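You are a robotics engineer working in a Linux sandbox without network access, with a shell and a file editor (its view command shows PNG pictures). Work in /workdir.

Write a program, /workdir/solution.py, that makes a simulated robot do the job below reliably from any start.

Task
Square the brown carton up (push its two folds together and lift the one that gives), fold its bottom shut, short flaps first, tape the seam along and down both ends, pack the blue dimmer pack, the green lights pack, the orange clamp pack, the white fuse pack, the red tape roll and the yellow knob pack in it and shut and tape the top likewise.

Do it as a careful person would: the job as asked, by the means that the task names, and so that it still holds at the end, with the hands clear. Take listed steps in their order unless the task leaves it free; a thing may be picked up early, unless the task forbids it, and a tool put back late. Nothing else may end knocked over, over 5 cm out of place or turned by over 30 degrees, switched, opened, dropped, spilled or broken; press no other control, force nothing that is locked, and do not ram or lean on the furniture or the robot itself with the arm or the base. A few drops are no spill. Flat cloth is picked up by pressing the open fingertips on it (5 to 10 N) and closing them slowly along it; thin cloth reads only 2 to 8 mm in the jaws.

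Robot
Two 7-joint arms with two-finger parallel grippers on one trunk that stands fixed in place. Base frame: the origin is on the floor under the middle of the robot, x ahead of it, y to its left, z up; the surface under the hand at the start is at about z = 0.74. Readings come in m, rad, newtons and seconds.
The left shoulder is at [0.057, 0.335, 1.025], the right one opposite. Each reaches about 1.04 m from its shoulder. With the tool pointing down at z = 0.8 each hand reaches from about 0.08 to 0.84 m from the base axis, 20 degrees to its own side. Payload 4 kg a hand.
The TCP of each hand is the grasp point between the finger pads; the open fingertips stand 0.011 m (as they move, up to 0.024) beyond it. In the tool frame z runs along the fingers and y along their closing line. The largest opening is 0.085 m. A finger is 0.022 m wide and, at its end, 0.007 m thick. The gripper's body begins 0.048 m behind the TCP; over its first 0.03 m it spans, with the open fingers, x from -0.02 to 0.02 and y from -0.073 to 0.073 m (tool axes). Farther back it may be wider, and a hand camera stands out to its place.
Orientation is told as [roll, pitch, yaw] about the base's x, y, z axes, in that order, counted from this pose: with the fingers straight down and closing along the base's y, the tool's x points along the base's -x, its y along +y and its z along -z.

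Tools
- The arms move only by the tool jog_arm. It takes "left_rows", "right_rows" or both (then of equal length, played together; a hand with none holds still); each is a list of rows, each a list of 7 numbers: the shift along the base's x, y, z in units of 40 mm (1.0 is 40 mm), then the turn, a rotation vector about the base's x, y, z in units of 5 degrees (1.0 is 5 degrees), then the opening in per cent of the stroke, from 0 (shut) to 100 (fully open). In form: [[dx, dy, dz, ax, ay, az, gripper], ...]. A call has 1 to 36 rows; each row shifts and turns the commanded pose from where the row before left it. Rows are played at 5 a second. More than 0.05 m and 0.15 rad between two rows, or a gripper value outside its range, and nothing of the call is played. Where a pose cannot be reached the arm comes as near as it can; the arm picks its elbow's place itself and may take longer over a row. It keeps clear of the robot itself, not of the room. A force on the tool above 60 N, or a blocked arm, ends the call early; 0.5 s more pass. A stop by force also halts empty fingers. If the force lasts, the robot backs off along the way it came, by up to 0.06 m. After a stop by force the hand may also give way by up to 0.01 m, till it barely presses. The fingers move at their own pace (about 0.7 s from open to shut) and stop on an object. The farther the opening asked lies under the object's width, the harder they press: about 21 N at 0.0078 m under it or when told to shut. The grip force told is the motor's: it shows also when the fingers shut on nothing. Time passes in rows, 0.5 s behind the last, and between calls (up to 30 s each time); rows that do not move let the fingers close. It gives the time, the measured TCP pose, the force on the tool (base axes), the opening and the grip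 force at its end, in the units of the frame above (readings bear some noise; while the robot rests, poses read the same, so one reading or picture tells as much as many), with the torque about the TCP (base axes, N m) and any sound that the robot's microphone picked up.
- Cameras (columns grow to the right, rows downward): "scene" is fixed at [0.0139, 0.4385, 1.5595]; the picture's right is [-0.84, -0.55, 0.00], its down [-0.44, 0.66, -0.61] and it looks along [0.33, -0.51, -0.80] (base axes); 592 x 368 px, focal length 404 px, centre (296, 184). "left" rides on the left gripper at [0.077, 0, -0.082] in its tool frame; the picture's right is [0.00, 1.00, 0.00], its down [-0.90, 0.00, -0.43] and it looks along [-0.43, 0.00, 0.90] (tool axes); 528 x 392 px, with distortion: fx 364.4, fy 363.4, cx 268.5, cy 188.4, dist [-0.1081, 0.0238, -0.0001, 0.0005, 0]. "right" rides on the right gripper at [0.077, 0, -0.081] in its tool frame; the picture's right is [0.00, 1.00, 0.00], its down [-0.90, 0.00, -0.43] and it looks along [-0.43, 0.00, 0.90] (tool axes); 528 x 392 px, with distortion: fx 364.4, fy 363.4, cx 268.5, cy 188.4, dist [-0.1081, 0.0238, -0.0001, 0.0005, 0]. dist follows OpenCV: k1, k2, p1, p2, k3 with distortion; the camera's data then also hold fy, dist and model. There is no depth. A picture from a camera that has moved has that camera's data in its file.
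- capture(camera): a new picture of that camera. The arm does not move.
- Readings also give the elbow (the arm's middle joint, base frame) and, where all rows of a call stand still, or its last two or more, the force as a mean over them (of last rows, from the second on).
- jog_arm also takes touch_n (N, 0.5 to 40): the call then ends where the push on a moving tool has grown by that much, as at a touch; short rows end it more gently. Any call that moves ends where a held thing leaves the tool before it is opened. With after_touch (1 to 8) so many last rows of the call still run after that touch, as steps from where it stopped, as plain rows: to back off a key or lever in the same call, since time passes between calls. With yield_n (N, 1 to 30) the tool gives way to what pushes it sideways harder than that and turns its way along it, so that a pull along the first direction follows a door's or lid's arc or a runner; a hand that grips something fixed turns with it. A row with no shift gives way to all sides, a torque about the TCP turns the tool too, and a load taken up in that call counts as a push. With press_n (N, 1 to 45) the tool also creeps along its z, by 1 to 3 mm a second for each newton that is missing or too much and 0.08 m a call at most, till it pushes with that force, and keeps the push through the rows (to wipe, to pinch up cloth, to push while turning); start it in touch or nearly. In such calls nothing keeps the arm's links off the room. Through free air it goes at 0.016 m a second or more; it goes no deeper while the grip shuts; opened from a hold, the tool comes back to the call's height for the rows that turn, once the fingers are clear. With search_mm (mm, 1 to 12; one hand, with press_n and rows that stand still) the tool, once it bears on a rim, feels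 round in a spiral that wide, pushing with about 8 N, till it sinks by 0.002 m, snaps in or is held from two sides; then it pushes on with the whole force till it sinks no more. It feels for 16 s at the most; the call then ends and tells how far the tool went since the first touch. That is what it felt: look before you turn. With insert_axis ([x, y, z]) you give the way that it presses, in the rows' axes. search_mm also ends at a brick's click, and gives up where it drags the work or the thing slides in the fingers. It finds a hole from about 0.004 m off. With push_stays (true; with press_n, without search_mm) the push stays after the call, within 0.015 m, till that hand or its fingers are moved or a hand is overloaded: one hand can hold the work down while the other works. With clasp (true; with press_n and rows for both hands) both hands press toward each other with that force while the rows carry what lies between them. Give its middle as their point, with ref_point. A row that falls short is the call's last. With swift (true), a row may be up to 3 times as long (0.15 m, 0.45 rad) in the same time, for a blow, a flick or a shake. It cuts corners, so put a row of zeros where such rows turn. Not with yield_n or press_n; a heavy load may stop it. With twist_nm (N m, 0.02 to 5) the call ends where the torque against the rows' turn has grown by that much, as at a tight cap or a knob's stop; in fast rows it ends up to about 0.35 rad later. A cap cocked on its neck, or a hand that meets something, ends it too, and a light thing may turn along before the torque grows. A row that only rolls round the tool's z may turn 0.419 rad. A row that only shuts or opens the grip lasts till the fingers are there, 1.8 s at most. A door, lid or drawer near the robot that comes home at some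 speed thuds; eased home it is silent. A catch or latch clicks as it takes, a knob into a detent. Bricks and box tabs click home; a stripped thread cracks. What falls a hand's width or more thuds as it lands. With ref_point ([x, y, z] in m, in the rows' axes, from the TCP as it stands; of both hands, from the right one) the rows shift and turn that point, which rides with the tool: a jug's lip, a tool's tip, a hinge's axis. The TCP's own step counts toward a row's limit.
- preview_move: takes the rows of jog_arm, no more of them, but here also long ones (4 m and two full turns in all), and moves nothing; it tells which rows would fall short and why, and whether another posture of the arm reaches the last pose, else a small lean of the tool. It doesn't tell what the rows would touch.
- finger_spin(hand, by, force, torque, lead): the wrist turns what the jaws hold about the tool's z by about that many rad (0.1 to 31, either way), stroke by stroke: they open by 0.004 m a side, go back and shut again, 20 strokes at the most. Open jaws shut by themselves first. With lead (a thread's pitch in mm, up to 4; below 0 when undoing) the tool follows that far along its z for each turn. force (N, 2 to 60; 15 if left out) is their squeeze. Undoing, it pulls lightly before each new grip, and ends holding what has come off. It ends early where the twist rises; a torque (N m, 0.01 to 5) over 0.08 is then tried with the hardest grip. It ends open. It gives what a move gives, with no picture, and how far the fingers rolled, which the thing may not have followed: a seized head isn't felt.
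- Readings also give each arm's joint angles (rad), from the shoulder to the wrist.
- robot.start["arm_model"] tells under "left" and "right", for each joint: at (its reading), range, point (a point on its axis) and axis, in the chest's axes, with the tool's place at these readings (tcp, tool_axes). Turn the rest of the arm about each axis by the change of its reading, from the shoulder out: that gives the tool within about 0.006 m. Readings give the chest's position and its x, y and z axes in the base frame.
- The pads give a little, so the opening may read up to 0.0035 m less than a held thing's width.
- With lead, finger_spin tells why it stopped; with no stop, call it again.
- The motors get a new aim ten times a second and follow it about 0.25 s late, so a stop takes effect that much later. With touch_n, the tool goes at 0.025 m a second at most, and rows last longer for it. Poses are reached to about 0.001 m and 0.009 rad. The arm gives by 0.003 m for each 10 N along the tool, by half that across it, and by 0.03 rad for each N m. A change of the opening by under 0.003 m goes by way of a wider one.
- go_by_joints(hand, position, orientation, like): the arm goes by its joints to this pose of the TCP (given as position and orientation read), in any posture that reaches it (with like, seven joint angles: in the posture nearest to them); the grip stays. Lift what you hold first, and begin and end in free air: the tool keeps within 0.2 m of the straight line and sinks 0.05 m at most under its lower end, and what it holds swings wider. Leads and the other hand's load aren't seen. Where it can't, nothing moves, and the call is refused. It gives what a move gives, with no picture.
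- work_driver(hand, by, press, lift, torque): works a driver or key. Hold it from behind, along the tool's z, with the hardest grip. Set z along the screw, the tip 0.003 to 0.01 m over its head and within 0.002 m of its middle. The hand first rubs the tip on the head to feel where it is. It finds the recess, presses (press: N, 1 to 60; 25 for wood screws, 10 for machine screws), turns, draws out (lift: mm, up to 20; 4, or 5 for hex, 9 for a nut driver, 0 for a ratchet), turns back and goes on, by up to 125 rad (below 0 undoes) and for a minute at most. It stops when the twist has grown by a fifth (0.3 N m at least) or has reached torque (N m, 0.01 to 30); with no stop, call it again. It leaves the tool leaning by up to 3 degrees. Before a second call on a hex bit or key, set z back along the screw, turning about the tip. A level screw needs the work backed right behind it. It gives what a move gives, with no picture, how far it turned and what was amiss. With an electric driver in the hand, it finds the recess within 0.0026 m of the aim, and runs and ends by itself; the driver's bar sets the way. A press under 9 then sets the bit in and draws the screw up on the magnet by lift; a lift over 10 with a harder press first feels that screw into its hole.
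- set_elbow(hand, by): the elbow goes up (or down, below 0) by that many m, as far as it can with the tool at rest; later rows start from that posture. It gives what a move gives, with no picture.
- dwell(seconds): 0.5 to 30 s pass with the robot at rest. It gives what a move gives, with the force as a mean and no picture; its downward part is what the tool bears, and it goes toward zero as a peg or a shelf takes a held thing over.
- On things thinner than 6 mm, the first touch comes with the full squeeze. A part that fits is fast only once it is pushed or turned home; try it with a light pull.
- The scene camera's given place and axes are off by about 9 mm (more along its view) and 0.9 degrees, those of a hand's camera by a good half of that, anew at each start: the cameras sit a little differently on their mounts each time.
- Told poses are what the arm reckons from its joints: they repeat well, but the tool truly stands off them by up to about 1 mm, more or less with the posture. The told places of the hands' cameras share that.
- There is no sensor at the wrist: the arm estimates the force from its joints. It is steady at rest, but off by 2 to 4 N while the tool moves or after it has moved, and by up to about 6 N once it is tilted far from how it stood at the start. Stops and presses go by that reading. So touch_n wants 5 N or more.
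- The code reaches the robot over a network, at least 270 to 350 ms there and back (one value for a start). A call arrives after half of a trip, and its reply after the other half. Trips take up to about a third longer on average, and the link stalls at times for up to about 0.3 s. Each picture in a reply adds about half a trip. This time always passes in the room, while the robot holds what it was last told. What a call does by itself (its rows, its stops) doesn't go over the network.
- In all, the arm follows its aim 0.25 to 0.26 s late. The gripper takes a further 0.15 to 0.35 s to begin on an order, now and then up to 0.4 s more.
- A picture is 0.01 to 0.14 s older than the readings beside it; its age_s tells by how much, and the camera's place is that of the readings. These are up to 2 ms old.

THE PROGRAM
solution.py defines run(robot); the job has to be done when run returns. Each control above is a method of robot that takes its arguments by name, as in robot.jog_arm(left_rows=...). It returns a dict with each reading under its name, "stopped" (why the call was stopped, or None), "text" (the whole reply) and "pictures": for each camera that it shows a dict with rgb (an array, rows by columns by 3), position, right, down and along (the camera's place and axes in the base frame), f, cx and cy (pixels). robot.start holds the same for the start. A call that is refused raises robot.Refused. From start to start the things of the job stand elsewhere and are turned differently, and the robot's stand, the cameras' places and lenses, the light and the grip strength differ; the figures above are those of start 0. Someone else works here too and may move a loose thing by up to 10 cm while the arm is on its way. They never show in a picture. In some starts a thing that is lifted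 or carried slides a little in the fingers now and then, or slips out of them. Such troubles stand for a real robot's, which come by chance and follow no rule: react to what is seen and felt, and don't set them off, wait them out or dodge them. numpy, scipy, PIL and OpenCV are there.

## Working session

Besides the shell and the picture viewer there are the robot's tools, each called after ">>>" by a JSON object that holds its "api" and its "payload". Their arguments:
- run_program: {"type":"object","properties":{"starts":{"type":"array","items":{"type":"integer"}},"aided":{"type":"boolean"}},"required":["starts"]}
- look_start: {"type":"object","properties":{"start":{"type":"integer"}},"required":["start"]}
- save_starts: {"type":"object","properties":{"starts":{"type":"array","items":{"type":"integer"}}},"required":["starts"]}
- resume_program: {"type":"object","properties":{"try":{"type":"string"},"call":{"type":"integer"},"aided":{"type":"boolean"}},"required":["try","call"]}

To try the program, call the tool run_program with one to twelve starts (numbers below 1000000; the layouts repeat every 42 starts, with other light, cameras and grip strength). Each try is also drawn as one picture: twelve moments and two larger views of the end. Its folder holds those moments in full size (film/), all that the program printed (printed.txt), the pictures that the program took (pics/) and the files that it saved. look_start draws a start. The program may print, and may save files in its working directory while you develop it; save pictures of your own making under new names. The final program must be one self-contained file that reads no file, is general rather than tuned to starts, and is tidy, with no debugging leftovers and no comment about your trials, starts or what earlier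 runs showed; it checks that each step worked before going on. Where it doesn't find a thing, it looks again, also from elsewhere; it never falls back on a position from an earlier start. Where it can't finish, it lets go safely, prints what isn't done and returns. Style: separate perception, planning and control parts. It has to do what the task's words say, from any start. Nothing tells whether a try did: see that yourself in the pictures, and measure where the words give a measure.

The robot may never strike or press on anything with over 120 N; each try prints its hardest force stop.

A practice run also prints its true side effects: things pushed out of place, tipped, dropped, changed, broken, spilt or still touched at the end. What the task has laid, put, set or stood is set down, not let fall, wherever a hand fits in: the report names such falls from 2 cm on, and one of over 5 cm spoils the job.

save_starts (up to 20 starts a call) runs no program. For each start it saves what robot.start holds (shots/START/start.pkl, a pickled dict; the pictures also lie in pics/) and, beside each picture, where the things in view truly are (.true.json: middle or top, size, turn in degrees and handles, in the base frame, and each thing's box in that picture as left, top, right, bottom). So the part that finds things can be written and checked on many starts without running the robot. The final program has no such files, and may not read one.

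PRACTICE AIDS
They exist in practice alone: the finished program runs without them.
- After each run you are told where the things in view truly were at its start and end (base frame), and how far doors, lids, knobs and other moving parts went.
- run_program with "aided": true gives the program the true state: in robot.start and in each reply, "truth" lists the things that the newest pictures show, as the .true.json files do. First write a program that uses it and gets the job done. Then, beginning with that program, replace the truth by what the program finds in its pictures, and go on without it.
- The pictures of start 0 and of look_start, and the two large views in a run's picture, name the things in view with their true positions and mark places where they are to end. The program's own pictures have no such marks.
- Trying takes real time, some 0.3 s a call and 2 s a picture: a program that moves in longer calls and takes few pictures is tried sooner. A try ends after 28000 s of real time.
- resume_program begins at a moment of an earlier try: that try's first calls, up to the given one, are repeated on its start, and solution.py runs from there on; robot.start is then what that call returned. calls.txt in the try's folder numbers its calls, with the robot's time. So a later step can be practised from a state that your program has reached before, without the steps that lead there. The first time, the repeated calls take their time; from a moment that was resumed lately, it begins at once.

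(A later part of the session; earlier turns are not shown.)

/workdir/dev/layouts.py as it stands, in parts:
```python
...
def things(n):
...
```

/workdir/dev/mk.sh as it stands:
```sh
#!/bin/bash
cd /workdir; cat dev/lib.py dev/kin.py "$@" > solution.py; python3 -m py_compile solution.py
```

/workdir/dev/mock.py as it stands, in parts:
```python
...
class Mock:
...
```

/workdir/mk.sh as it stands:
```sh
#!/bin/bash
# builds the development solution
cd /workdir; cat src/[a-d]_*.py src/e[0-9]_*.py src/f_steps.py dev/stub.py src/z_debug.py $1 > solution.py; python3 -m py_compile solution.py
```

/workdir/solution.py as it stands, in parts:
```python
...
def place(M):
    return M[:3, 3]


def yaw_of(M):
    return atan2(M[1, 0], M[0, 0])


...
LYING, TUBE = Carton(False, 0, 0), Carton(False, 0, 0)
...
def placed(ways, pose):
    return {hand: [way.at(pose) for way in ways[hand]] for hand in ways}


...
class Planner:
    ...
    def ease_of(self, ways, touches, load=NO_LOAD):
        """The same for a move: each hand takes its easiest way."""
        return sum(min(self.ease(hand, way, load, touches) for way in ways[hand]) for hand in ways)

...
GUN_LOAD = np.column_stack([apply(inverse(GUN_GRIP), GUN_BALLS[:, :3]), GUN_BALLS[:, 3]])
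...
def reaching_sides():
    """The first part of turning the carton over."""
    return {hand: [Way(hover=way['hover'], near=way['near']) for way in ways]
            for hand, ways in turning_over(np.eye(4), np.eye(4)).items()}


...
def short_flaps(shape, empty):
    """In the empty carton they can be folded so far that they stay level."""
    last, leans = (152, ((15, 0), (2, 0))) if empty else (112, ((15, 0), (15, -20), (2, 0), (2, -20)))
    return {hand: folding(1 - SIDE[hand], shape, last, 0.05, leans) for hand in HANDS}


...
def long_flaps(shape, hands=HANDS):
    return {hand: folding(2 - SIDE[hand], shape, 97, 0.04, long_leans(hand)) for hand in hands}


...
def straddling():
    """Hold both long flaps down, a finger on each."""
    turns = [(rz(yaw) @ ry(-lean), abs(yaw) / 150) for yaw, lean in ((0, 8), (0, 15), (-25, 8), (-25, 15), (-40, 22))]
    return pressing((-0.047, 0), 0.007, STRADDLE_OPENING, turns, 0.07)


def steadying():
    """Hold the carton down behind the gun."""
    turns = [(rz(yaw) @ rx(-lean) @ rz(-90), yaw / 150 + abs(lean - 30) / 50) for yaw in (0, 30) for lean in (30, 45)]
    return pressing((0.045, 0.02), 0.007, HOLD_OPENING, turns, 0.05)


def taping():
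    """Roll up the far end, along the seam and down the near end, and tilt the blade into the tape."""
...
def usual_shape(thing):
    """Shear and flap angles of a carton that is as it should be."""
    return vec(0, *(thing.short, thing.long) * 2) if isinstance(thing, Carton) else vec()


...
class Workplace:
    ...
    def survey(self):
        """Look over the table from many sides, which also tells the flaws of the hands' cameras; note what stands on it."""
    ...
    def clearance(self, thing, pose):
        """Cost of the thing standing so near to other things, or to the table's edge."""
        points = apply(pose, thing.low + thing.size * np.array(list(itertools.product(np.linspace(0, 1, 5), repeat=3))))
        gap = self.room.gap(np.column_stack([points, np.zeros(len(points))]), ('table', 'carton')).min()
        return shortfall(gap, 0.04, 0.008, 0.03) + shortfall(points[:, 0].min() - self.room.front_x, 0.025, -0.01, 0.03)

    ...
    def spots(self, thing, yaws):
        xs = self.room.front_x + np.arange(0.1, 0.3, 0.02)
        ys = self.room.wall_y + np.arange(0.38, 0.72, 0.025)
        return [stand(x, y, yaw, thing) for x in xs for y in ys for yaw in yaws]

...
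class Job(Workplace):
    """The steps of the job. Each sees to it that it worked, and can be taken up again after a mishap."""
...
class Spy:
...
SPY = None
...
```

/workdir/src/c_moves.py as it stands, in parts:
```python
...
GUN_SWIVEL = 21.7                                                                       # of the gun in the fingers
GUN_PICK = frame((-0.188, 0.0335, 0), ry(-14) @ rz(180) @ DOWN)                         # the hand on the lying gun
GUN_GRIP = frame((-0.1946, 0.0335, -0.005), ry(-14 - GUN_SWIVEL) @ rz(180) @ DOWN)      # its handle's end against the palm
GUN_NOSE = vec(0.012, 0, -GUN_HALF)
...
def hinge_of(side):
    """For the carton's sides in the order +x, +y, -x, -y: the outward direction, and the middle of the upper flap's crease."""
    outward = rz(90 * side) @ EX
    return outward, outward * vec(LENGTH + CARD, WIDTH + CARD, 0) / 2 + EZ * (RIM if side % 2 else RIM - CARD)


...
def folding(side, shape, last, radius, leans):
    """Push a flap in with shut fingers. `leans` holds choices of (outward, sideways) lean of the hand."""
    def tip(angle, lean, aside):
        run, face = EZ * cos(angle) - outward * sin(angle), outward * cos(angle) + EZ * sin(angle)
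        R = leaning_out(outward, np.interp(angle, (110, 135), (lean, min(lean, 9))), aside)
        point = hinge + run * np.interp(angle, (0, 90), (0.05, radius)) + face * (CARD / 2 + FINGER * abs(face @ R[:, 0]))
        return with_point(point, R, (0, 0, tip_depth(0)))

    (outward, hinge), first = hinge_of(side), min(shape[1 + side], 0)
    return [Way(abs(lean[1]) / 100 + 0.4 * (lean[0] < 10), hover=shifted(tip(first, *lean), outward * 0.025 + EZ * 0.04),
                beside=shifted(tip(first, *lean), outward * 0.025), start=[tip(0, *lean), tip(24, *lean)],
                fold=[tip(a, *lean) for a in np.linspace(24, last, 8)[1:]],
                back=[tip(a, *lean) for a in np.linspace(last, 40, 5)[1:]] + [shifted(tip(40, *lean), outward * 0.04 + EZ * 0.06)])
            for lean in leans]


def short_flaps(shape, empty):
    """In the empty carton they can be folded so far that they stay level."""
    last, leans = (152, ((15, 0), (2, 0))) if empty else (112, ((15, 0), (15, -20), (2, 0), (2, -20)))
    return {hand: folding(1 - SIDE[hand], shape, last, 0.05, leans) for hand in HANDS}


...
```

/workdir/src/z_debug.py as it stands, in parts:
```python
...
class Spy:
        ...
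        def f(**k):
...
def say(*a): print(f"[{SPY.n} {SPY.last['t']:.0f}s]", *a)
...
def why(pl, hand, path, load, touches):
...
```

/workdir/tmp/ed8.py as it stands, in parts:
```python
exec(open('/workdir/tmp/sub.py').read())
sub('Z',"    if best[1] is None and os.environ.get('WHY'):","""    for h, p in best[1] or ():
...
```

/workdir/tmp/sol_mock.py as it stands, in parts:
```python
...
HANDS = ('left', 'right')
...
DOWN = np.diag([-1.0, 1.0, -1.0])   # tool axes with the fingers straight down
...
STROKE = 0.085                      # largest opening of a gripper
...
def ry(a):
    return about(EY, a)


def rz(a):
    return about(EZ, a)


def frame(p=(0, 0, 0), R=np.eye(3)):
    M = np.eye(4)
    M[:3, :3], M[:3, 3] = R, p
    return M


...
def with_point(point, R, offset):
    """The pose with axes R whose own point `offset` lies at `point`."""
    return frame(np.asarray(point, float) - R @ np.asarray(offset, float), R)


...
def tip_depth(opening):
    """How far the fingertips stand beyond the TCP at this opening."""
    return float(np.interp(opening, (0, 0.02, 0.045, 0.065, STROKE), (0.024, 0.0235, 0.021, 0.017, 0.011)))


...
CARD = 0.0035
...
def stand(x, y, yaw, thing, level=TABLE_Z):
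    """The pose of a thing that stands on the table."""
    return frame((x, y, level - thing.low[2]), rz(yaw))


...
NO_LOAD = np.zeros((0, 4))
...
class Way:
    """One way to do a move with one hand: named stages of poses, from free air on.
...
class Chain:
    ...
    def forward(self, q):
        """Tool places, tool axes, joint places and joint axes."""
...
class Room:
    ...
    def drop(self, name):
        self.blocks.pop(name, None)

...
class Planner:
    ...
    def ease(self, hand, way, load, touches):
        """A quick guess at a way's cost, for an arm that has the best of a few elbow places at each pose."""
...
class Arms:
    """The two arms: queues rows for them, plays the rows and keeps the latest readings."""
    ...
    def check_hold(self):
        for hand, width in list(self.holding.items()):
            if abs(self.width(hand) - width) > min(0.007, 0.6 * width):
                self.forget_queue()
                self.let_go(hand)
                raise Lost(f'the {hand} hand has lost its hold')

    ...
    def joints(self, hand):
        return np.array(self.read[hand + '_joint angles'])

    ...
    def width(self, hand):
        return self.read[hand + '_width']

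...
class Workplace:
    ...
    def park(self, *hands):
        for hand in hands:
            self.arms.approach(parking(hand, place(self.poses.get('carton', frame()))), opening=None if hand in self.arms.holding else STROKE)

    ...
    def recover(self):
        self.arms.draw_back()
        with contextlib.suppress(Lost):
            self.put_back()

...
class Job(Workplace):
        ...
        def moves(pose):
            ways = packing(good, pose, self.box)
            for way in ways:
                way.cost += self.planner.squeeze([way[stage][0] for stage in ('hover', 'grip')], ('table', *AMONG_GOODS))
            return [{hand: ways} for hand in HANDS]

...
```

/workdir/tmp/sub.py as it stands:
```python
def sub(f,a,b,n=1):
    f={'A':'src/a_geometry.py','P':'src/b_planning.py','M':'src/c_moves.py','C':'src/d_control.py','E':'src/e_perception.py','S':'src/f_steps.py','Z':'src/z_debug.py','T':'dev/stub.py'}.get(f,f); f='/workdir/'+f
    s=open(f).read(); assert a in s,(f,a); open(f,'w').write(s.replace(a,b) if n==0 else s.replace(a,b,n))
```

```bash
cat /tmp/bash_jobs.1000/954e00625086/stdout /tmp/bash_jobs.1000/954e00625086/stderr
```

```text
== 0
[99 220s]   CARRY do 1 2 min x 0.27 max x 0.43 min y 0.22 max z 0.38 len 0.77 [0.27 0.22 0.2 ] [0.32 0.71 0.37]
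[124 287s]   CARRY tape 1 0 min x 0.13 max x 0.27 min y 0.22 max z 0.28 len 0.35 [0.13 0.52 0.28] [0.27 0.22 0.17]
[283 637s]   CARRY do 1 2 min x 0.19 max x 0.37 min y 0.22 max z 0.35 len 0.72 [0.27 0.22 0.2 ] [0.19 0.72 0.3 ]
[311 710s]   CARRY tape 1 0 min x 0.10 max x 0.27 min y 0.22 max z 0.21 len 0.30 [0.1  0.46 0.21] [0.27 0.22 0.17]
== 3
[40 84s] FAILED (Trouble('there is no room on the table that the arms reach'), ['do', 'stand_up', 'station', '_spy_easiest', 'easiest'])
== 5
[104 229s]   CARRY do 1 2 min x 0.28 max x 0.46 min y 0.19 max z 0.38 len 0.89 [0.28 0.19 0.2 ] [0.35 0.72 0.37]
[130 297s]   CARRY tape 1 0 min x 0.14 max x 0.27 min y 0.19 max z 0.28 len 0.40 [0.14 0.55 0.28] [0.27 0.19 0.17]
[282 627s]   CARRY do 1 2 min x 0.28 max x 0.37 min y 0.19 max z 0.35 len 0.64 [0.28 0.19 0.2 ] [0.34 0.68 0.3 ]
[308 694s]   CARRY tape 1 0 min x 0.15 max x 0.27 min y 0.19 max z 0.21 len 0.33 [0.15 0.49 0.21] [0.27 0.19 0.17]
== 8
[103 227s]   CARRY do 1 2 min x 0.27 max x 0.37 min y 0.22 max z 0.40 len 0.77 [0.27 0.22 0.2 ] [0.29 0.72 0.37]
[129 296s]   CARRY tape 1 0 min x 0.08 max x 0.27 min y 0.21 max z 0.28 len 0.40 [0.08 0.55 0.28] [0.27 0.21 0.17]
[291 655s]   CARRY do 1 2 min x 0.27 max x 0.34 min y 0.22 max z 0.35 len 0.65 [0.27 0.22 0.2 ] [0.31 0.72 0.3 ]
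[317 728s]   CARRY tape 1 0 min x 0.10 max x 0.27 min y 0.21 max z 0.21 len 0.37 [0.1  0.55 0.21] [0.27 0.21 0.17]
== 11
[92 213s]   CARRY do 1 2 min x 0.27 max x 0.42 min y 0.18 max z 0.38 len 0.86 [0.27 0.18 0.2 ] [0.3  0.71 0.37]
[118 283s]   CARRY tape 1 0 min x 0.11 max x 0.27 min y 0.19 max z 0.28 len 0.38 [0.11 0.52 0.28] [0.27 0.19 0.17]
[281 643s]   CARRY do 1 2 min x 0.27 max x 0.35 min y 0.18 max z 0.34 len 0.72 [0.27 0.18 0.2 ] [0.29 0.69 0.3 ]
[307 710s]   CARRY tape 1 0 min x 0.12 max x 0.27 min y 0.19 max z 0.21 len 0.34 [0.12 0.48 0.21] [0.27 0.19 0.17]
== 14
[100 221s]   CARRY do 1 2 min x 0.28 max x 0.42 min y 0.21 max z 0.39 len 0.76 [0.28 0.21 0.2 ] [0.32 0.73 0.37]
[126 288s]   CARRY tape 1 0 min x 0.13 max x 0.27 min y 0.21 max z 0.28 len 0.38 [0.13 0.54 0.28] [0.27 0.21 0.17]
[285 632s]   CARRY do 1 2 min x 0.28 max x 0.37 min y 0.21 max z 0.34 len 0.63 [0.28 0.21 0.2 ] [0.31 0.69 0.3 ]
[312 702s]   CARRY tape 1 0 min x 0.14 max x 0.27 min y 0.21 max z 0.21 len 0.31 [0.14 0.48 0.21] [0.27 0.21 0.17]
== 17
[97 217s]   CARRY do 1 2 min x 0.22 max x 0.32 min y 0.18 max z 0.58 len 1.20 [0.27 0.18 0.2 ] [0.27 0.72 0.37]
[126 292s]   CARRY tape 1 0 min x 0.10 max x 0.26 min y 0.18 max z 0.28 len 0.38 [0.1  0.51 0.28] [0.26 0.18 0.17]
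[277 624s]   CARRY do 1 2 min x 0.27 max x 0.34 min y 0.18 max z 0.34 len 0.65 [0.27 0.18 0.2 ] [0.27 0.69 0.3 ]
[303 692s]   CARRY tape 1 0 min x 0.10 max x 0.26 min y 0.18 max z 0.21 len 0.34 [0.1  0.48 0.21] [0.26 0.18 0.17]
== 19
[90 203s]   CARRY do 1 2 min x 0.28 max x 0.42 min y 0.21 max z 0.37 len 0.83 [0.28 0.21 0.2 ] [0.32 0.73 0.37]
[119 280s]   CARRY tape 1 0 min x 0.13 max x 0.27 min y 0.21 max z 0.28 len 0.38 [0.13 0.54 0.28] [0.27 0.21 0.17]
[271 610s]   CARRY do 1 2 min x 0.28 max x 0.39 min y 0.21 max z 0.34 len 0.68 [0.28 0.21 0.2 ] [0.31 0.69 0.3 ]
[296 675s]   CARRY tape 1 0 min x 0.14 max x 0.27 min y 0.21 max z 0.21 len 0.31 [0.14 0.48 0.21] [0.27 0.21 0.17]
== 22
[97 213s]   CARRY do 1 1 min x 0.27 max x 0.39 min y 0.19 max z 0.37 len 0.71 [0.27 0.19 0.2 ] [0.28 0.73 0.37]
[122 279s]   CARRY tape 1 0 min x 0.09 max x 0.27 min y 0.20 max z 0.28 len 0.40 [0.09 0.54 0.28] [0.27 0.2  0.17]
[280 619s]   CARRY do 1 1 min x 0.27 max x 0.39 min y 0.19 max z 0.30 len 0.61 [0.27 0.19 0.2 ] [0.34 0.66 0.3 ]
[304 680s]   CARRY tape 1 0 min x 0.12 max x 0.27 min y 0.20 max z 0.21 len 0.35 [0.12 0.51 0.21] [0.27 0.2  0.17]
== 26
[101 231s]   CARRY do 0 1 min x 0.25 max x 0.35 min y 0.24 max z 0.37 len 0.51 [0.28 0.24 0.2 ] [0.25 0.67 0.37]
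[126 295s]   CARRY tape 4 0 min x 0.04 max x 0.27 min y 0.24 max z 0.34 len 0.43 [0.04 0.5  0.28] [0.27 0.24 0.17]
[278 622s]   CARRY do 1 1 min x 0.27 max x 0.34 min y 0.24 max z 0.30 len 0.57 [0.28 0.24 0.2 ] [0.27 0.67 0.3 ]
[303 687s]   CARRY tape 1 0 min x 0.06 max x 0.27 min y 0.24 max z 0.21 len 0.34 [0.06 0.5  0.21] [0.27 0.24 0.17]
== 30
[100 232s]   CARRY do 1 2 min x 0.28 max x 0.42 min y 0.21 max z 0.37 len 0.83 [0.28 0.21 0.2 ] [0.32 0.73 0.37]
[129 307s]   CARRY tape 1 0 min x 0.13 max x 0.27 min y 0.21 max z 0.28 len 0.38 [0.13 0.54 0.28] [0.27 0.21 0.17]
[281 639s]   CARRY do 1 2 min x 0.28 max x 0.39 min y 0.21 max z 0.34 len 0.68 [0.28 0.21 0.2 ] [0.31 0.69 0.3 ]
[306 704s]   CARRY tape 1 0 min x 0.14 max x 0.27 min y 0.21 max z 0.21 len 0.31 [0.14 0.48 0.21] [0.27 0.21 0.17]
== 37
[94 207s]   CARRY do 1 2 min x 0.20 max x 0.29 min y 0.21 max z 0.61 len 1.28 [0.28 0.21 0.2 ] [0.24 0.73 0.37]
[121 280s]   CARRY tape 1 0 min x 0.05 max x 0.27 min y 0.21 max z 0.28 len 0.41 [0.05 0.54 0.28] [0.27 0.21 0.17]
[269 595s]   CARRY do 1 1 min x 0.28 max x 0.37 min y 0.21 max z 0.30 len 0.61 [0.28 0.21 0.2 ] [0.32 0.69 0.3 ]
[293 655s]   CARRY tape 1 0 min x 0.10 max x 0.27 min y 0.21 max z 0.21 len 0.37 [0.1  0.53 0.21] [0.27 0.21 0.17]

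real	9m41.546s
user	18m8.249s
sys	0m5.411s
```

View /workdir/runs/054_start59/film.png

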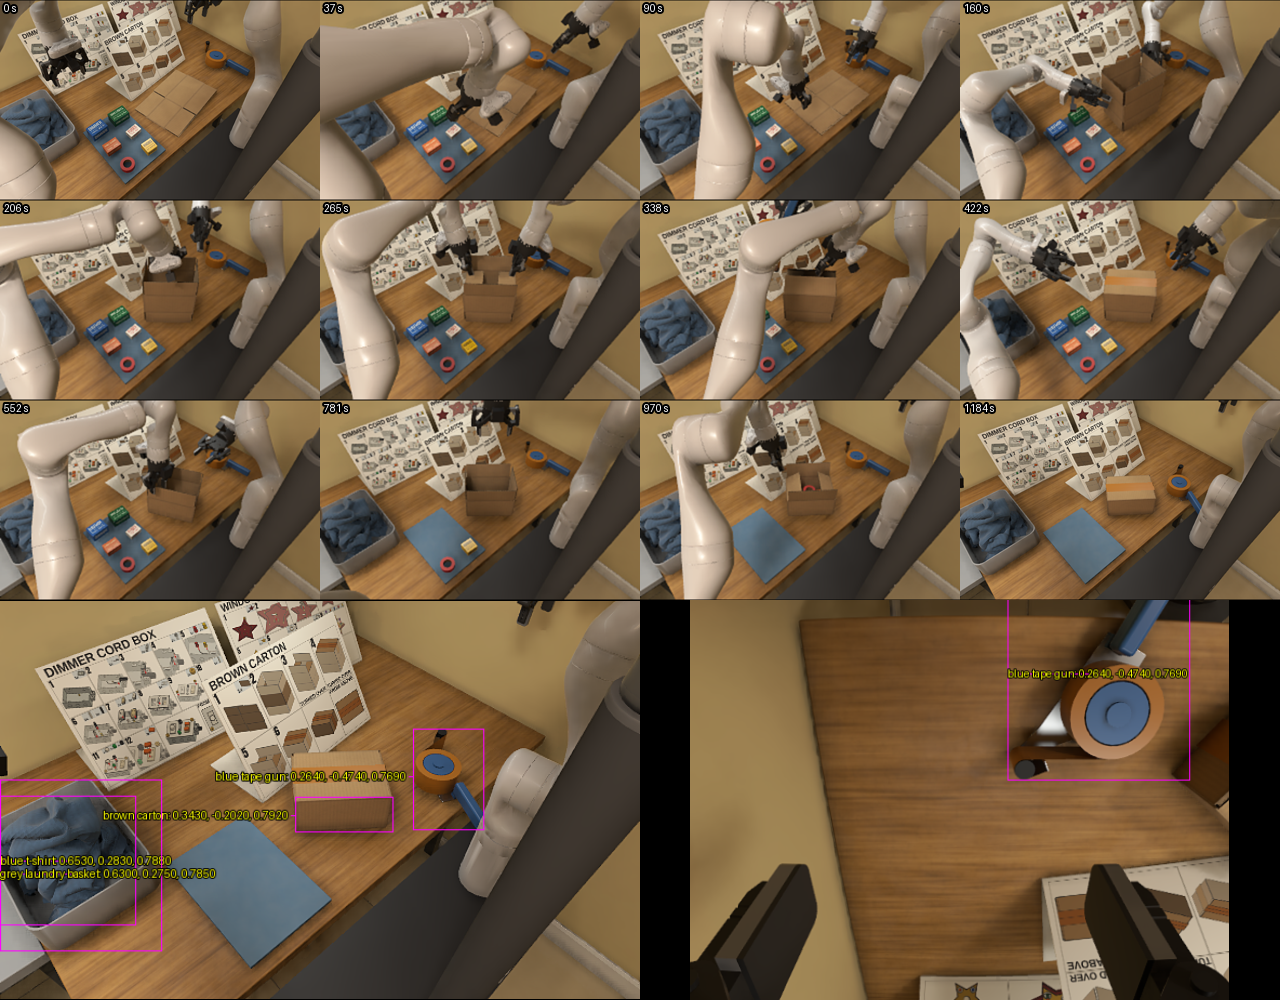

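```bash
cd /workdir; grep -h GRIP runs/05[1-4]*/out.txt | cut -d' ' -f3- | awk '{print}' | tr '\n' ';' | cut -c1-2500; echo; cat dev/layouts.py | head -30; tail -3 runs/051_start45/out.txt | cut -c1-200; grep -E "table|spot" runs/051_start45/out.txt | head; cat tmp/dry/3.txt | head -20
```

```text
GRIP [ 1. -0.  2.] -3.3 0;GRIP [1. 0. 1.] -1.3 0;GRIP [ 0.  0. -1.] -0.3 0;GRIP [-1.  0. -1.] 1.5 0;GRIP [-1.  0. -0.] -0.9 0;GRIP [-1.  0. -1.] 1.7 0;GRIP [-1.  0. -0.] -1.3 0;GRIP [-1.  0. -0.] 1.1 0;GRIP [-1.  0. -0.] -0.6 0;GRIP [-1. -0. -1.] 1.9 0;GRIP [-0.  0. -1.] -0.5 0;GRIP [-2.  0. -1.] 1.6 0;GRIP [-1.  0.  1.] -2.2 0;GRIP [-2.  0.  1.] 2.0 0;GRIP [-2.  0.  1.] -2.3 0;GRIP [-3.  0.  1.] 1.2 0;GRIP [-0.  0. -1.] 0.2 0;GRIP [-1.  0. -2.] 2.2 0;GRIP [1. 0. 1.] -3.0 0;GRIP [1. 0. 1.] -0.5 0;GRIP [-1.  0.  3.] -5.5 0;GRIP [0. 0. 4.] 1.0 0;GRIP [-1.  0.  1.] -4.3 0;GRIP [-2.  0.  2.] 1.2 0;GRIP [-1.  0.  1.] -4.3 0;GRIP [-2.  0.  2.] 0.5 0;GRIP [-0.  0. -1.] -0.9 0;GRIP [-1.  0. -0.] 1.4 0;GRIP [-1.  0. -1.] -0.4 0;GRIP [-1.  0. -0.] 1.4 0;

"""Start truth of every layout, from whatever runs have shown; the rest nominal."""
import json,glob,pickle,numpy as np
def things(n):
    T={}
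    for f in glob.glob(f'/workdir/runs/*_start*/looks.pkl'):
        if int(f.split('start')[1].split('/')[0])%42==n%42:
            d=pickle.load(open(f,'rb'))
            if d['kind']=='bench': T.update(d['truth'])
    for f in glob.glob(f'/workdir/runs/034_start{n}/truth.json'): T.update(json.load(open(f)))
    for f in glob.glob(f'/workdir/shots/{n%42}/pics/*.true.json'): T.update({t['name']:t for t in json.load(open(f))['things']})
    if 'carton leaflet' in T: d=np.array(T['carton leaflet']['centre'][:2])-(0.66,-0.195)
    else: d=np.array(T['goods board']['centre'][:2])-(0.39,0.14) if n not in (3,33) else {3:(0.1,-0.15),33:(0.05,-0.1)}[n]
    d=np.round(np.array(d)/0.05)*0.05
    for name,c,yaw in (('carton leaflet',(0.66,-0.195,0.873),-90),('goods board',(0.39,0.14,0.745),-90),('brown carton',(0.37,-0.125,0.742),-90),('blue tape gun',(0.41,-0.525,0.769),0),('white fuse pack',(0.39,0.086,0.762),-90),('red tape roll',(0.292,0.192,0.76),0),('yellow knob pack',(0.292,0.086,0.765),0)):
        T.setdefault(name,dict(name=name,centre=[c[0]+d[0],c[1]+d[1],c[2]],yaw=yaw,tilt=0))
    return list(T.values())
[19 34s] find GUN r [ 0.652 -0.731] -4 off 70 e0.44 c0.49 s1.00 err [ 2.4 -2.3  0.  -0.1] 
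[19 34s] find GOODS_BOARD l [ 0.567 -0.005] 1 off 196 e0.51 c0.64 s1.00 err [ 2.  -0.4  0.   0.3] 
[19 34s] NOT FOUND blue dimmer p l [ 0.464 -0.012] -0 off 104 e0.18 c0.86 s1.00 err [-200.5  -61.3  -11.    86.6] 
[7 11s] table 0.296 -0.884
[19 34s] table 0.302 -0.892
===== 3
[0 0s] STEP 0 find the things call 0 cpu 0 real 0
[20 34s] STEP 1 square the carton up call 20 cpu 1 real 1
[22 40s]   spot lay_ready 0.1s [ 0.448 -0.279] 0 0.0 [0.6 0. ]
[29 53s]   spot lay_ready 0.0s [ 0.448 -0.279] 0 0.0 [0. 0.]
[39 82s] STEP 2 stand it bottom up call 39 cpu 3 real 2
Trying again to stand it bottom up: there is no room on the table that the arms reach.
[39 82s] TROUBLE ['stand_up', 'station', '_spy_easiest', 'easiest']
Trying again to stand it bottom up: there is no room on the table that the arms reach.
[40 84s] TROUBLE ['stand_up', 'station', '_spy_easiest', 'easiest']
Trying again to stand it bottom up: there is no room on the table that the arms reach.
[40 84s] TROUBLE ['stand_up', 'station', '_spy_easiest', 'easiest']
[40 84s] FAILED (Trouble('there is no room on the table that the arms reach'), ['do', 'stand_up', 'station', '_spy_easiest', 'easiest'])
```

```bash
cd /workdir; cat > tmp/r1.py <<'E'
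import sys; sys.path.insert(0,'/workdir/dev')
from layouts import things
import numpy as np
for n in range(42):
    T={t['name']:t for t in things(n)}; f=lambda k:'%s %6.3f %6.3f %4.0f|'%(k.split()[-1][:4],*T[k]['centre'][:2],T[k]['yaw'])
    print(n,*(f(k) for k in('carton leaflet','goods board','brown carton','blue tape gun')))
E
python3 tmp/r1.py; grep find runs/051_start45/out.txt | cut -c1-150
```

```text
0 leaf  0.656 -0.150  -91| boar  0.365  0.185  -91| cart  0.379 -0.084  -75| gun  0.411 -0.476   11|
1 leaf  0.710 -0.295  -90| boar  0.393  0.095 -178| cart  0.420 -0.225  -90| gun  0.460 -0.625    0|
2 leaf  0.770 -0.262  -94| boar  0.478  0.086  -89| cart  0.528 -0.142  -86| gun  0.514 -0.598   15|
3 leaf  0.760 -0.345  -90| boar  0.565 -0.005  -89| cart  0.474 -0.268 -102| gun  0.512 -0.668   -4|
4 leaf  0.692 -0.206  -89| boar  0.440  0.140  -90| cart  0.392 -0.125  -72| gun  0.441 -0.555    5|
5 leaf  0.669 -0.265  -93| boar  0.390  0.090  -90| cart  0.350 -0.188  -97| gun  0.414 -0.593   -1|
6 leaf  0.758 -0.208  -85| boar  0.490  0.140  -90| cart  0.462 -0.147 -104| gun  0.507 -0.521    5|
7 leaf  0.667 -0.320  -91| boar  0.325  0.112  177| cart  0.385 -0.265 -114| gun  0.410 -0.649   14|
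8 leaf  0.705 -0.178  -96| boar  0.389  0.255 -172| cart  0.390 -0.131  -71| gun  0.463 -0.533   17|
9 leaf  0.708 -0.195  -87| boar  0.440  0.140  -90| cart  0.411 -0.164  -86| gun  0.449 -0.558   12|
10 leaf  0.654 -0.248  -89| boar  0.402  0.089  -89| cart  0.357 -0.136  -97| gun  0.415 -0.563   -5|
11 leaf  0.650 -0.291  -86| boar  0.390  0.040  -90| cart  0.364 -0.230  -85| gun  0.409 -0.639   -7|
12 leaf  0.810 -0.195  -90| boar  0.541  0.136  -89| cart  0.507 -0.161  -68| gun  0.560 -0.524    0|
13 leaf  0.656 -0.214  -84| boar  0.336  0.177    6| cart  0.394 -0.144  -85| gun  0.409 -0.549   -3|
14 leaf  0.660 -0.245  -90| boar  0.390  0.090  -90| cart  0.405 -0.139  -86| gun  0.410 -0.575    0|
15 leaf  0.760 -0.245  -90| boar  0.483  0.089  -89| cart  0.456 -0.199  -81| gun  0.493 -0.603    1|
16 leaf  0.666 -0.246  -88| boar  0.390  0.090  -90| cart  0.389 -0.166  -79| gun  0.406 -0.614   20|
17 leaf  0.640 -0.315  -83| boar  0.371  0.039  -89| cart  0.373 -0.216  -79| gun  0.405 -0.649    2|
18 leaf  0.707 -0.170  -93| boar  0.440  0.140  -90| cart  0.411 -0.148  -72| gun  0.452 -0.552  -13|
19 leaf  0.660 -0.195  -90| boar  0.390  0.140  -90| cart  0.370 -0.125  -90| gun  0.410 -0.525    0|
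20 leaf  0.760 -0.295  -90| boar  0.490  0.040  -90| cart  0.470 -0.225  -90| gun  0.510 -0.625    0|
21 leaf  0.653 -0.268  -91| boar  0.384  0.085  -91| cart  0.370 -0.157  -94| gun  0.385 -0.610    8|
22 leaf  0.673 -0.346  -89| boar  0.390 -0.010  -90| cart  0.349 -0.276  -80| gun  0.409 -0.671  -14|
23 leaf  0.704 -0.201  -90| boar  0.430  0.138  -88| cart  0.399 -0.150  -89| gun  0.427 -0.558    7|
24 leaf  0.666 -0.314  -88| boar  0.418  0.037  -91| cart  0.352 -0.249  -90| gun  0.410 -0.628    3|
25 leaf  0.653 -0.189  -87| boar  0.357  0.152    2| cart  0.355 -0.199  -89| gun  0.410 -0.525    0|
26 leaf  0.760 -0.145  -90| boar  0.490  0.190  -90| cart  0.479 -0.070  -69| gun  0.514 -0.452    6|
27 leaf  0.695 -0.309  -91| boar  0.385  0.146   -1| cart  0.420 -0.225  -90| gun  0.460 -0.625    0|
28 leaf  0.660 -0.295  -90| boar  0.394  0.044  -96| cart  0.395 -0.293  -78| gun  0.387 -0.601    0|
29 leaf  0.760 -0.245  -90| boar  0.486  0.094  -90| cart  0.453 -0.179 -105| gun  0.510 -0.575    0|
30 leaf  0.660 -0.195  -90| boar  0.390  0.140  -90| cart  0.418 -0.084  -90| gun  0.410 -0.525    0|
31 leaf  0.654 -0.159  -93| boar  0.379  0.190  -91| cart  0.341 -0.068 -100| gun  0.410 -0.475    0|
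32 leaf  0.671 -0.252  -91| boar  0.390  0.090  -90| cart  0.370 -0.175  -90| gun  0.410 -0.575    0|
33 leaf  0.710 -0.295  -90| boar  0.449  0.064   -5| cart  0.469 -0.225  -76| gun  0.460 -0.625    0|
34 leaf  0.696 -0.271  -98| boar  0.440  0.040  -90| cart  0.427 -0.201 -108| gun  0.460 -0.625    0|
35 leaf  0.960 -0.245  -90| boar  0.687  0.085  -90| cart  0.685 -0.155 -103| gun  0.710 -0.575    0|
36 leaf  0.719 -0.210  -89| boar  0.440  0.140  -90| cart  0.431 -0.108 -100| gun  0.460 -0.525    0|
37 leaf  0.710 -0.345  -90| boar  0.440 -0.010  -90| cart  0.473 -0.278  -91| gun  0.460 -0.675    0|
38 leaf  0.653 -0.363  -88| boar  0.391 -0.013  -91| cart  0.373 -0.246 -106| gun  0.410 -0.675    0|
39 leaf  0.658 -0.268  -88| boar  0.390  0.090  -90| cart  0.379 -0.224  -83| gun  0.408 -0.617    9|
40 leaf  0.710 -0.195  -90| boar  0.440  0.140  -90| cart  0.420 -0.125  -90| gun  0.460 -0.525    0|
41 leaf  0.710 -0.195  -90| boar  0.440  0.140  -90| cart  0.420 -0.125  -90| gun  0.460 -0.525    0|
[0 0s] STEP 0 find the things call 0 cpu 0 real 0
[19 34s] find LEAFLET r [ 0.677 -0.335] -1 off 19 e0.36 c0.60 s0.55 err [ 6.2  0.5  0.  -0.7] 
[19 34s] find FLAT r [ 0.476 -0.269] -12 off 53 e0.45 c0.93 s0.99 err [ 2.3 -1.1  0.  -0.3] 
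[19 34s] find GUN r [ 0.652 -0.731] -4 off 70 e0.44 c0.49 s1.00 err [ 2.4 -2.3  0.  -0.1] 
[19 34s] find GOODS_BOARD l [ 0.567 -0.005] 1 off 196 e0.51 c0.64 s1.00 err [ 2.  -0.4  0.   0.3] 
```

```bash
cd /workdir; cat > tmp/r2.py <<'E'
import sys; sys.path.insert(0,'/workdir/dev'); from mock import Mock
exec(compile(open('/workdir/solution.py').read(),'solution.py','exec'))
n=int(sys.argv[1]); SPY=Spy(Mock(globals(),n)); job=Job(SPY); job.survey(); print(job.room.front_x,job.room.wall_y)
job.shape=usual_shape(TUBE); thing=TUBE
tape=taping(); moves=[short_flaps(job.shape,True),straddling(),steadying(),long_flaps(job.shape),reaching_sides()]
R=[]
for pose in job.spots(thing,range(0,71,10)):
    c=job.clearance(thing,pose)
    if c>=100: continue
    R.append([*place(pose)[:2],yaw_of(pose),c,job.planner.ease_of(placed(tape,pose),('carton','tape gun'),GUN_LOAD)]+[job.planner.ease_of(placed(m,pose),('carton',)) for m in moves])
R=np.array(R); R=R[np.argsort(np.minimum(R[:,3:],100).sum(1))]; print(R[:14].round(2))
E
python3 tmp/r2.py 3
```

```text
0.29800000000000004 -0.874
[[  0.5   -0.24  10.     0.     0.51 100.     0.17   0.     0.     0.  ]
 [  0.48  -0.24  10.     0.     0.51 100.     0.17   0.     0.     0.  ]
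 [  0.5   -0.27  10.     0.     0.51 100.     0.27   0.     0.     0.  ]
 [  0.5   -0.29  10.     0.     0.51 100.     0.27   0.     0.     0.  ]
 [  0.48  -0.27  10.     0.     0.51 100.     0.27   0.     0.     0.  ]
 [  0.48  -0.32   0.     0.     0.51 100.     0.27   0.     0.     0.  ]
 [  0.48  -0.27  20.     0.     0.56 100.     0.27   0.     0.     0.  ]
 [  0.46  -0.29  20.     0.     0.63 100.     0.27   0.     0.     0.  ]
 [  0.48  -0.29  10.     0.     0.65 100.     0.27   0.     0.     0.  ]
 [  0.5   -0.32   0.     0.     0.51 100.     0.27   0.2    0.     0.  ]
 [  0.48  -0.29  20.     0.     0.56 100.     0.42   0.     0.     0.  ]
 [  0.5   -0.24  20.     0.18   0.56 100.     0.27   0.     0.     0.  ]
 [  0.48  -0.24  20.     0.19   0.56 100.     0.27   0.     0.     0.  ]
 [  0.48  -0.32  10.     0.     0.59 100.     0.47   0.     0.     0.  ]]
```

```bash
cd /workdir; cat >> tmp/r2.py <<'E'
for x,y,yaw in ((0.48,-0.24,10),(0.44,-0.27,40),(0.42,-0.29,50),(0.42,-0.25,50),(0.44,-0.25,30)):
    pose=stand(x,y,yaw,thing); print(x,y,yaw,job.clearance(thing,pose),job.planner.ease_of(placed(tape,pose),('carton','tape gun'),GUN_LOAD))
    for h,ways in placed(moves[0],pose).items():
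        for w in ways: print('   ',why(job.planner,h,w.path,NO_LOAD,('carton',)), job.planner.ease(h,w,NO_LOAD,('carton',)))
E
python3 tmp/r2.py 3 | tail -25; ls old; diff <(sed -n '/^def folding/,/^def long_leans/p' old/v52/c_moves.py) <(sed -n '/^def folding/,/^def long_leans/p' src/c_moves.py)
```

```text
0.48 -0.24 10 0.0 100.0
    left span 0.79-0.89 no posture 100.0
    left span 0.77-0.85 no posture 100.0
    right span 0.33-0.39 cost 0.0 arm 0.126 hand 0.131@(1, 5) own 0.109 margin 0.29@(1, 3) jump 0.19 miss 0.005 n 32/17 0.0
    right span 0.39-0.44 cost 0.0 arm 0.076 hand 0.137@(10, 9) own 0.116 margin 0.40@(16, 6) jump 0.19 miss 0.007 n 37/17 0.4
0.44 -0.27 40 0.31768297249249755 1.7004909047124575
    left span 0.73-0.78 no posture 100.0
    left span 0.73-0.78 no posture 100.0
    right span 0.34-0.39 cost 0.0 arm 0.124 hand 0.137@(10, 8) own 0.103 margin 0.27@(10, 3) jump 0.15 miss 0.006 n 50/17 0.0
    right span 0.37-0.43 cost 0.0 arm 0.134 hand 0.137@(10, 8) own 0.134 margin 0.37@(10, 3) jump 0.15 miss 0.005 n 43/17 0.4
0.42 -0.29 50 0.8610928057267258 102.45155776692083
    left span 0.71-0.75 cost 102.3 arm 0.073 hand 0.137@(10, 8) own 0.180 margin 0.03@(0, 3) jump 0.37 miss 0.023 n 0/17 100.0
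    left span 0.72-0.76 no posture 100.0
    right span 0.34-0.40 cost 0.0 arm 0.135 hand 0.137@(10, 8) own 0.143 margin 0.28@(10, 3) jump 0.18 miss 0.009 n 48/17 0.0
    right span 0.36-0.43 cost 0.0 arm 0.120 hand 0.137@(10, 8) own 0.112 margin 0.33@(10, 3) jump 0.10 miss 0.006 n 40/17 0.4
0.42 -0.25 50 1.6577825991917081 102.00721072257662
    left span 0.68-0.72 cost 0.0 arm 0.065 hand 0.131@(10, 9) own 0.209 margin 0.29@(16, 5) jump 0.15 miss 0.003 n 57/17 1.1349535132215482
    left span 0.69-0.73 cost 0.8 arm 0.053 hand 0.132@(10, 9) own 0.187 margin 0.18@(16, 5) jump 0.18 miss 0.005 n 57/17 100.0
    right span 0.34-0.39 cost 0.0 arm 0.134 hand 0.137@(10, 8) own 0.128 margin 0.26@(10, 3) jump 0.19 miss 0.019 n 55/17 0.0
    right span 0.36-0.43 cost 0.0 arm 0.134 hand 0.137@(10, 8) own 0.138 margin 0.34@(10, 3) jump 0.15 miss 0.006 n 43/17 0.4
0.44 -0.25 30 0.7021612984425163 0.5561423590955668
    left span 0.73-0.80 no posture 100.0
    left span 0.73-0.78 no posture 100.0
    right span 0.32-0.37 cost 0.0 arm 0.103 hand 0.120@(1, 5) own 0.057 margin 0.25@(1, 3) jump 0.11 miss 0.006 n 52/17 0.0
    right span 0.36-0.42 cost 0.0 arm 0.088 hand 0.137@(10, 8) own 0.104 margin 0.35@(10, 3) jump 0.24 miss 0.010 n 47/17 0.4
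src_v1
stub.py
v52
```

```bash
cd /workdir; cat > tmp/ed9.py <<'E'
exec(open('/workdir/tmp/sub.py').read())
sub('M',"""        return with_point(point, R, (0, 0, tip_depth(0)))

    (outward, hinge), first = hinge_of(side), min(shape[1 + side], 0)""","""        if side % 2 == 0:
            point[1] += 0.05 * R[1, 2]      # keeps the knuckles midway between the long flaps
        return with_point(point, R, (0, 0, tip_depth(0)))

    (outward, hinge), first = hinge_of(side), min(shape[1 + side], 0)""")
sub('M',"(152, ((15, 0), (2, 0)))","(152, ((15, 0), (2, 0), (15, -14)))")
sub('M',"return [Way(abs(lean[1]) / 100 + 0.4 * (lean[0] < 10), hover","return [Way(abs(lean[1]) / (100 if side % 2 else 40) + 0.4 * (lean[0] < 10), hover")
sub('M',"""GUN_GRIP = frame((-0.1946, 0.0335, -0.005), ry(-14 - GUN_SWIVEL) @ rz(180) @ DOWN)      # its""","""GUN_GRIP = frame((-0.195, 0.0335, -0.0045), ry(-16 - GUN_SWIVEL) @ rz(180) @ DOWN)      # its""")
E
python3 tmp/ed9.py; ./mk.sh; sed -i 's/range(0,71,10)/range(0,71,5)/' tmp/r2.py; python3 tmp/r2.py 3 | head -16
```

```text
0.29800000000000004 -0.874
[[  0.44  -0.24  40.     1.23   1.27   0.35   0.27   0.     0.     0.  ]
 [  0.42  -0.24  35.     1.81   0.84   0.35   0.27   0.     0.     0.  ]
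 [  0.42  -0.27  40.     1.08   1.02   0.35   0.94   0.     0.     0.  ]
 [  0.42  -0.27  35.     1.06   0.89   1.17   0.27   0.     0.     0.  ]
 [  0.42  -0.24  40.     1.91   0.89   0.35   0.27   0.     0.     0.  ]
 [  0.44  -0.24  35.     1.13   0.89   1.15   0.27   0.     0.     0.  ]
 [  0.42  -0.24  45.     1.95   1.28   0.35   0.32   0.     0.     0.  ]
 [  0.44  -0.27  40.     0.4    1.58   0.96   1.33   0.     0.05   0.  ]
 [  0.42  -0.24  30.     1.65   1.43   1.43   0.27   0.     0.     0.  ]
 [  0.42  -0.27  45.     1.12   1.56   0.35   1.8    0.     0.05   0.  ]
 [  0.5   -0.24  10.     0.     0.79 100.     0.17   0.     0.     0.  ]
 [  0.48  -0.24  15.     0.     0.79 100.     0.17   0.     0.     0.  ]
 [  0.48  -0.27  10.     0.     0.79 100.     0.27   0.     0.     0.  ]
 [  0.48  -0.29  10.     0.     0.79 100.     0.27   0.     0.     0.  ]]
0.48 -0.24 10 0.0 100.0
```

```bash
cd /workdir; cat > dev/drop.py <<'E'

# ---- practice only: lets held things fall at random moments (rates and counts in drop.txt)
DROP = eval(open('/workdir/drop.txt').read()); RNG = np.random.default_rng(abs(hash(os.getcwd())) % 2**31 if DROP.get('seed') is None else DROP['seed'])
DS = dict(job=None, contact=False, t=0, busy=False)
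_init = Job.__init__
def _job_init(self, robot): _init(self, robot); DS['job'] = self
Job.__init__ = _job_init
_report = report
def report(arms, tag=''):
    if tag == 'straddled': DS['contact'] = 'next'
    if tag == 'cut' and 'snap' in arms.heard or tag in ('', 'gripped'): DS['contact'] = False
    _report(arms, tag)
_call = Arms.call
def _dropping_call(self, name, **k):
    job = DS['job']; kind = job.loan and self.holding and ('gun' if job.loan.thing.name == 'tape gun' else 'good')
    before, DS['t'] = DS['t'], SPY.last['t']
    if not kind or SPY.mock or DS['contact'] is True or DROP.get(kind, [0, 0])[1] <= 0 or name not in ('jog_arm', 'go_by_joints') or CARD in self.holding.values(): return _call(self, name, **k)
    if DS['contact'] == 'next': DS['contact'] = True
    hand, = self.holding; rows = k.get(hand + '_rows'); rate = DROP[kind][0]
    if place(self.pose(hand))[2] < DROP.get('above', 0) and not (rows and sum(r[2] for r in rows) > 3): return _call(self, name, **k)
    span = 3.2 if name == 'go_by_joints' else 0.2 * len(k.get('left_rows') or k['right_rows']) + 0.9
    if RNG.random() > 1 - np.exp(-rate * span): return _call(self, name, **k)
    DROP[kind][1] -= 1; share = RNG.random()
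    if name == 'go_by_joints' and k['hand'] == hand:
        q = self.joints(hand) * (1 - share) + np.array(k['like']) * share; p, R, _, _ = self.planner.chains[hand].forward(q[None])
        with contextlib.suppress(self.robot.Refused): _call(self, name, hand=hand, position=p[0].tolist(), orientation=Rotation.from_matrix(R[0] @ DOWN).as_euler('xyz').tolist(), like=q.tolist())
        _call(self, 'jog_arm', **{hand + '_rows': [[0] * 6 + [min(100, self.width(hand) / STROKE * 100 + 30)]] * 2})
    elif rows:
        n = int(share * len(rows)); wide = min(100, self.width(hand) / STROKE * 100 + 30)
        cut = {a: [list(r) for r in b[:n + 3]] for a, b in k.items() if a.endswith('_rows')}
        for r in cut[hand + '_rows'][n:]: r[6] = wide
        _call(self, name, **cut)
    else: _call(self, 'jog_arm', **{hand + '_rows': [[0] * 6 + [min(100, self.width(hand) / STROKE * 100 + 30)]] * 2})
    reply = dict(_call(self, 'jog_arm', **{hand + '_rows': [[0] * 6 + [100 if self.holding[hand] < 0.03 else 100]] * 3}))
    say('DROPPED', job.loan.thing.name, [f.name for f in traceback.extract_stack()][-6:-1], place(self.pose(hand)).round(2), 'tool z', self.pose(hand)[:3, 2].round(1), self.heard[-2:])
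    self.read = dict(self.read); self.read[hand + '_width'] = 0.085
    if DROP.get('halt'):
        with contextlib.suppress(Lost): self.check_hold()
        job.recover(); job.park(*HANDS); raise SystemError('halt')
    return reply
Arms.call = _dropping_call
E
echo "dict(gun=[1/14,1],above=0.9,halt=True)" > drop.txt; echo 5 > last.txt; ./mk.sh dev/drop.py
```

```text
(no output)
```

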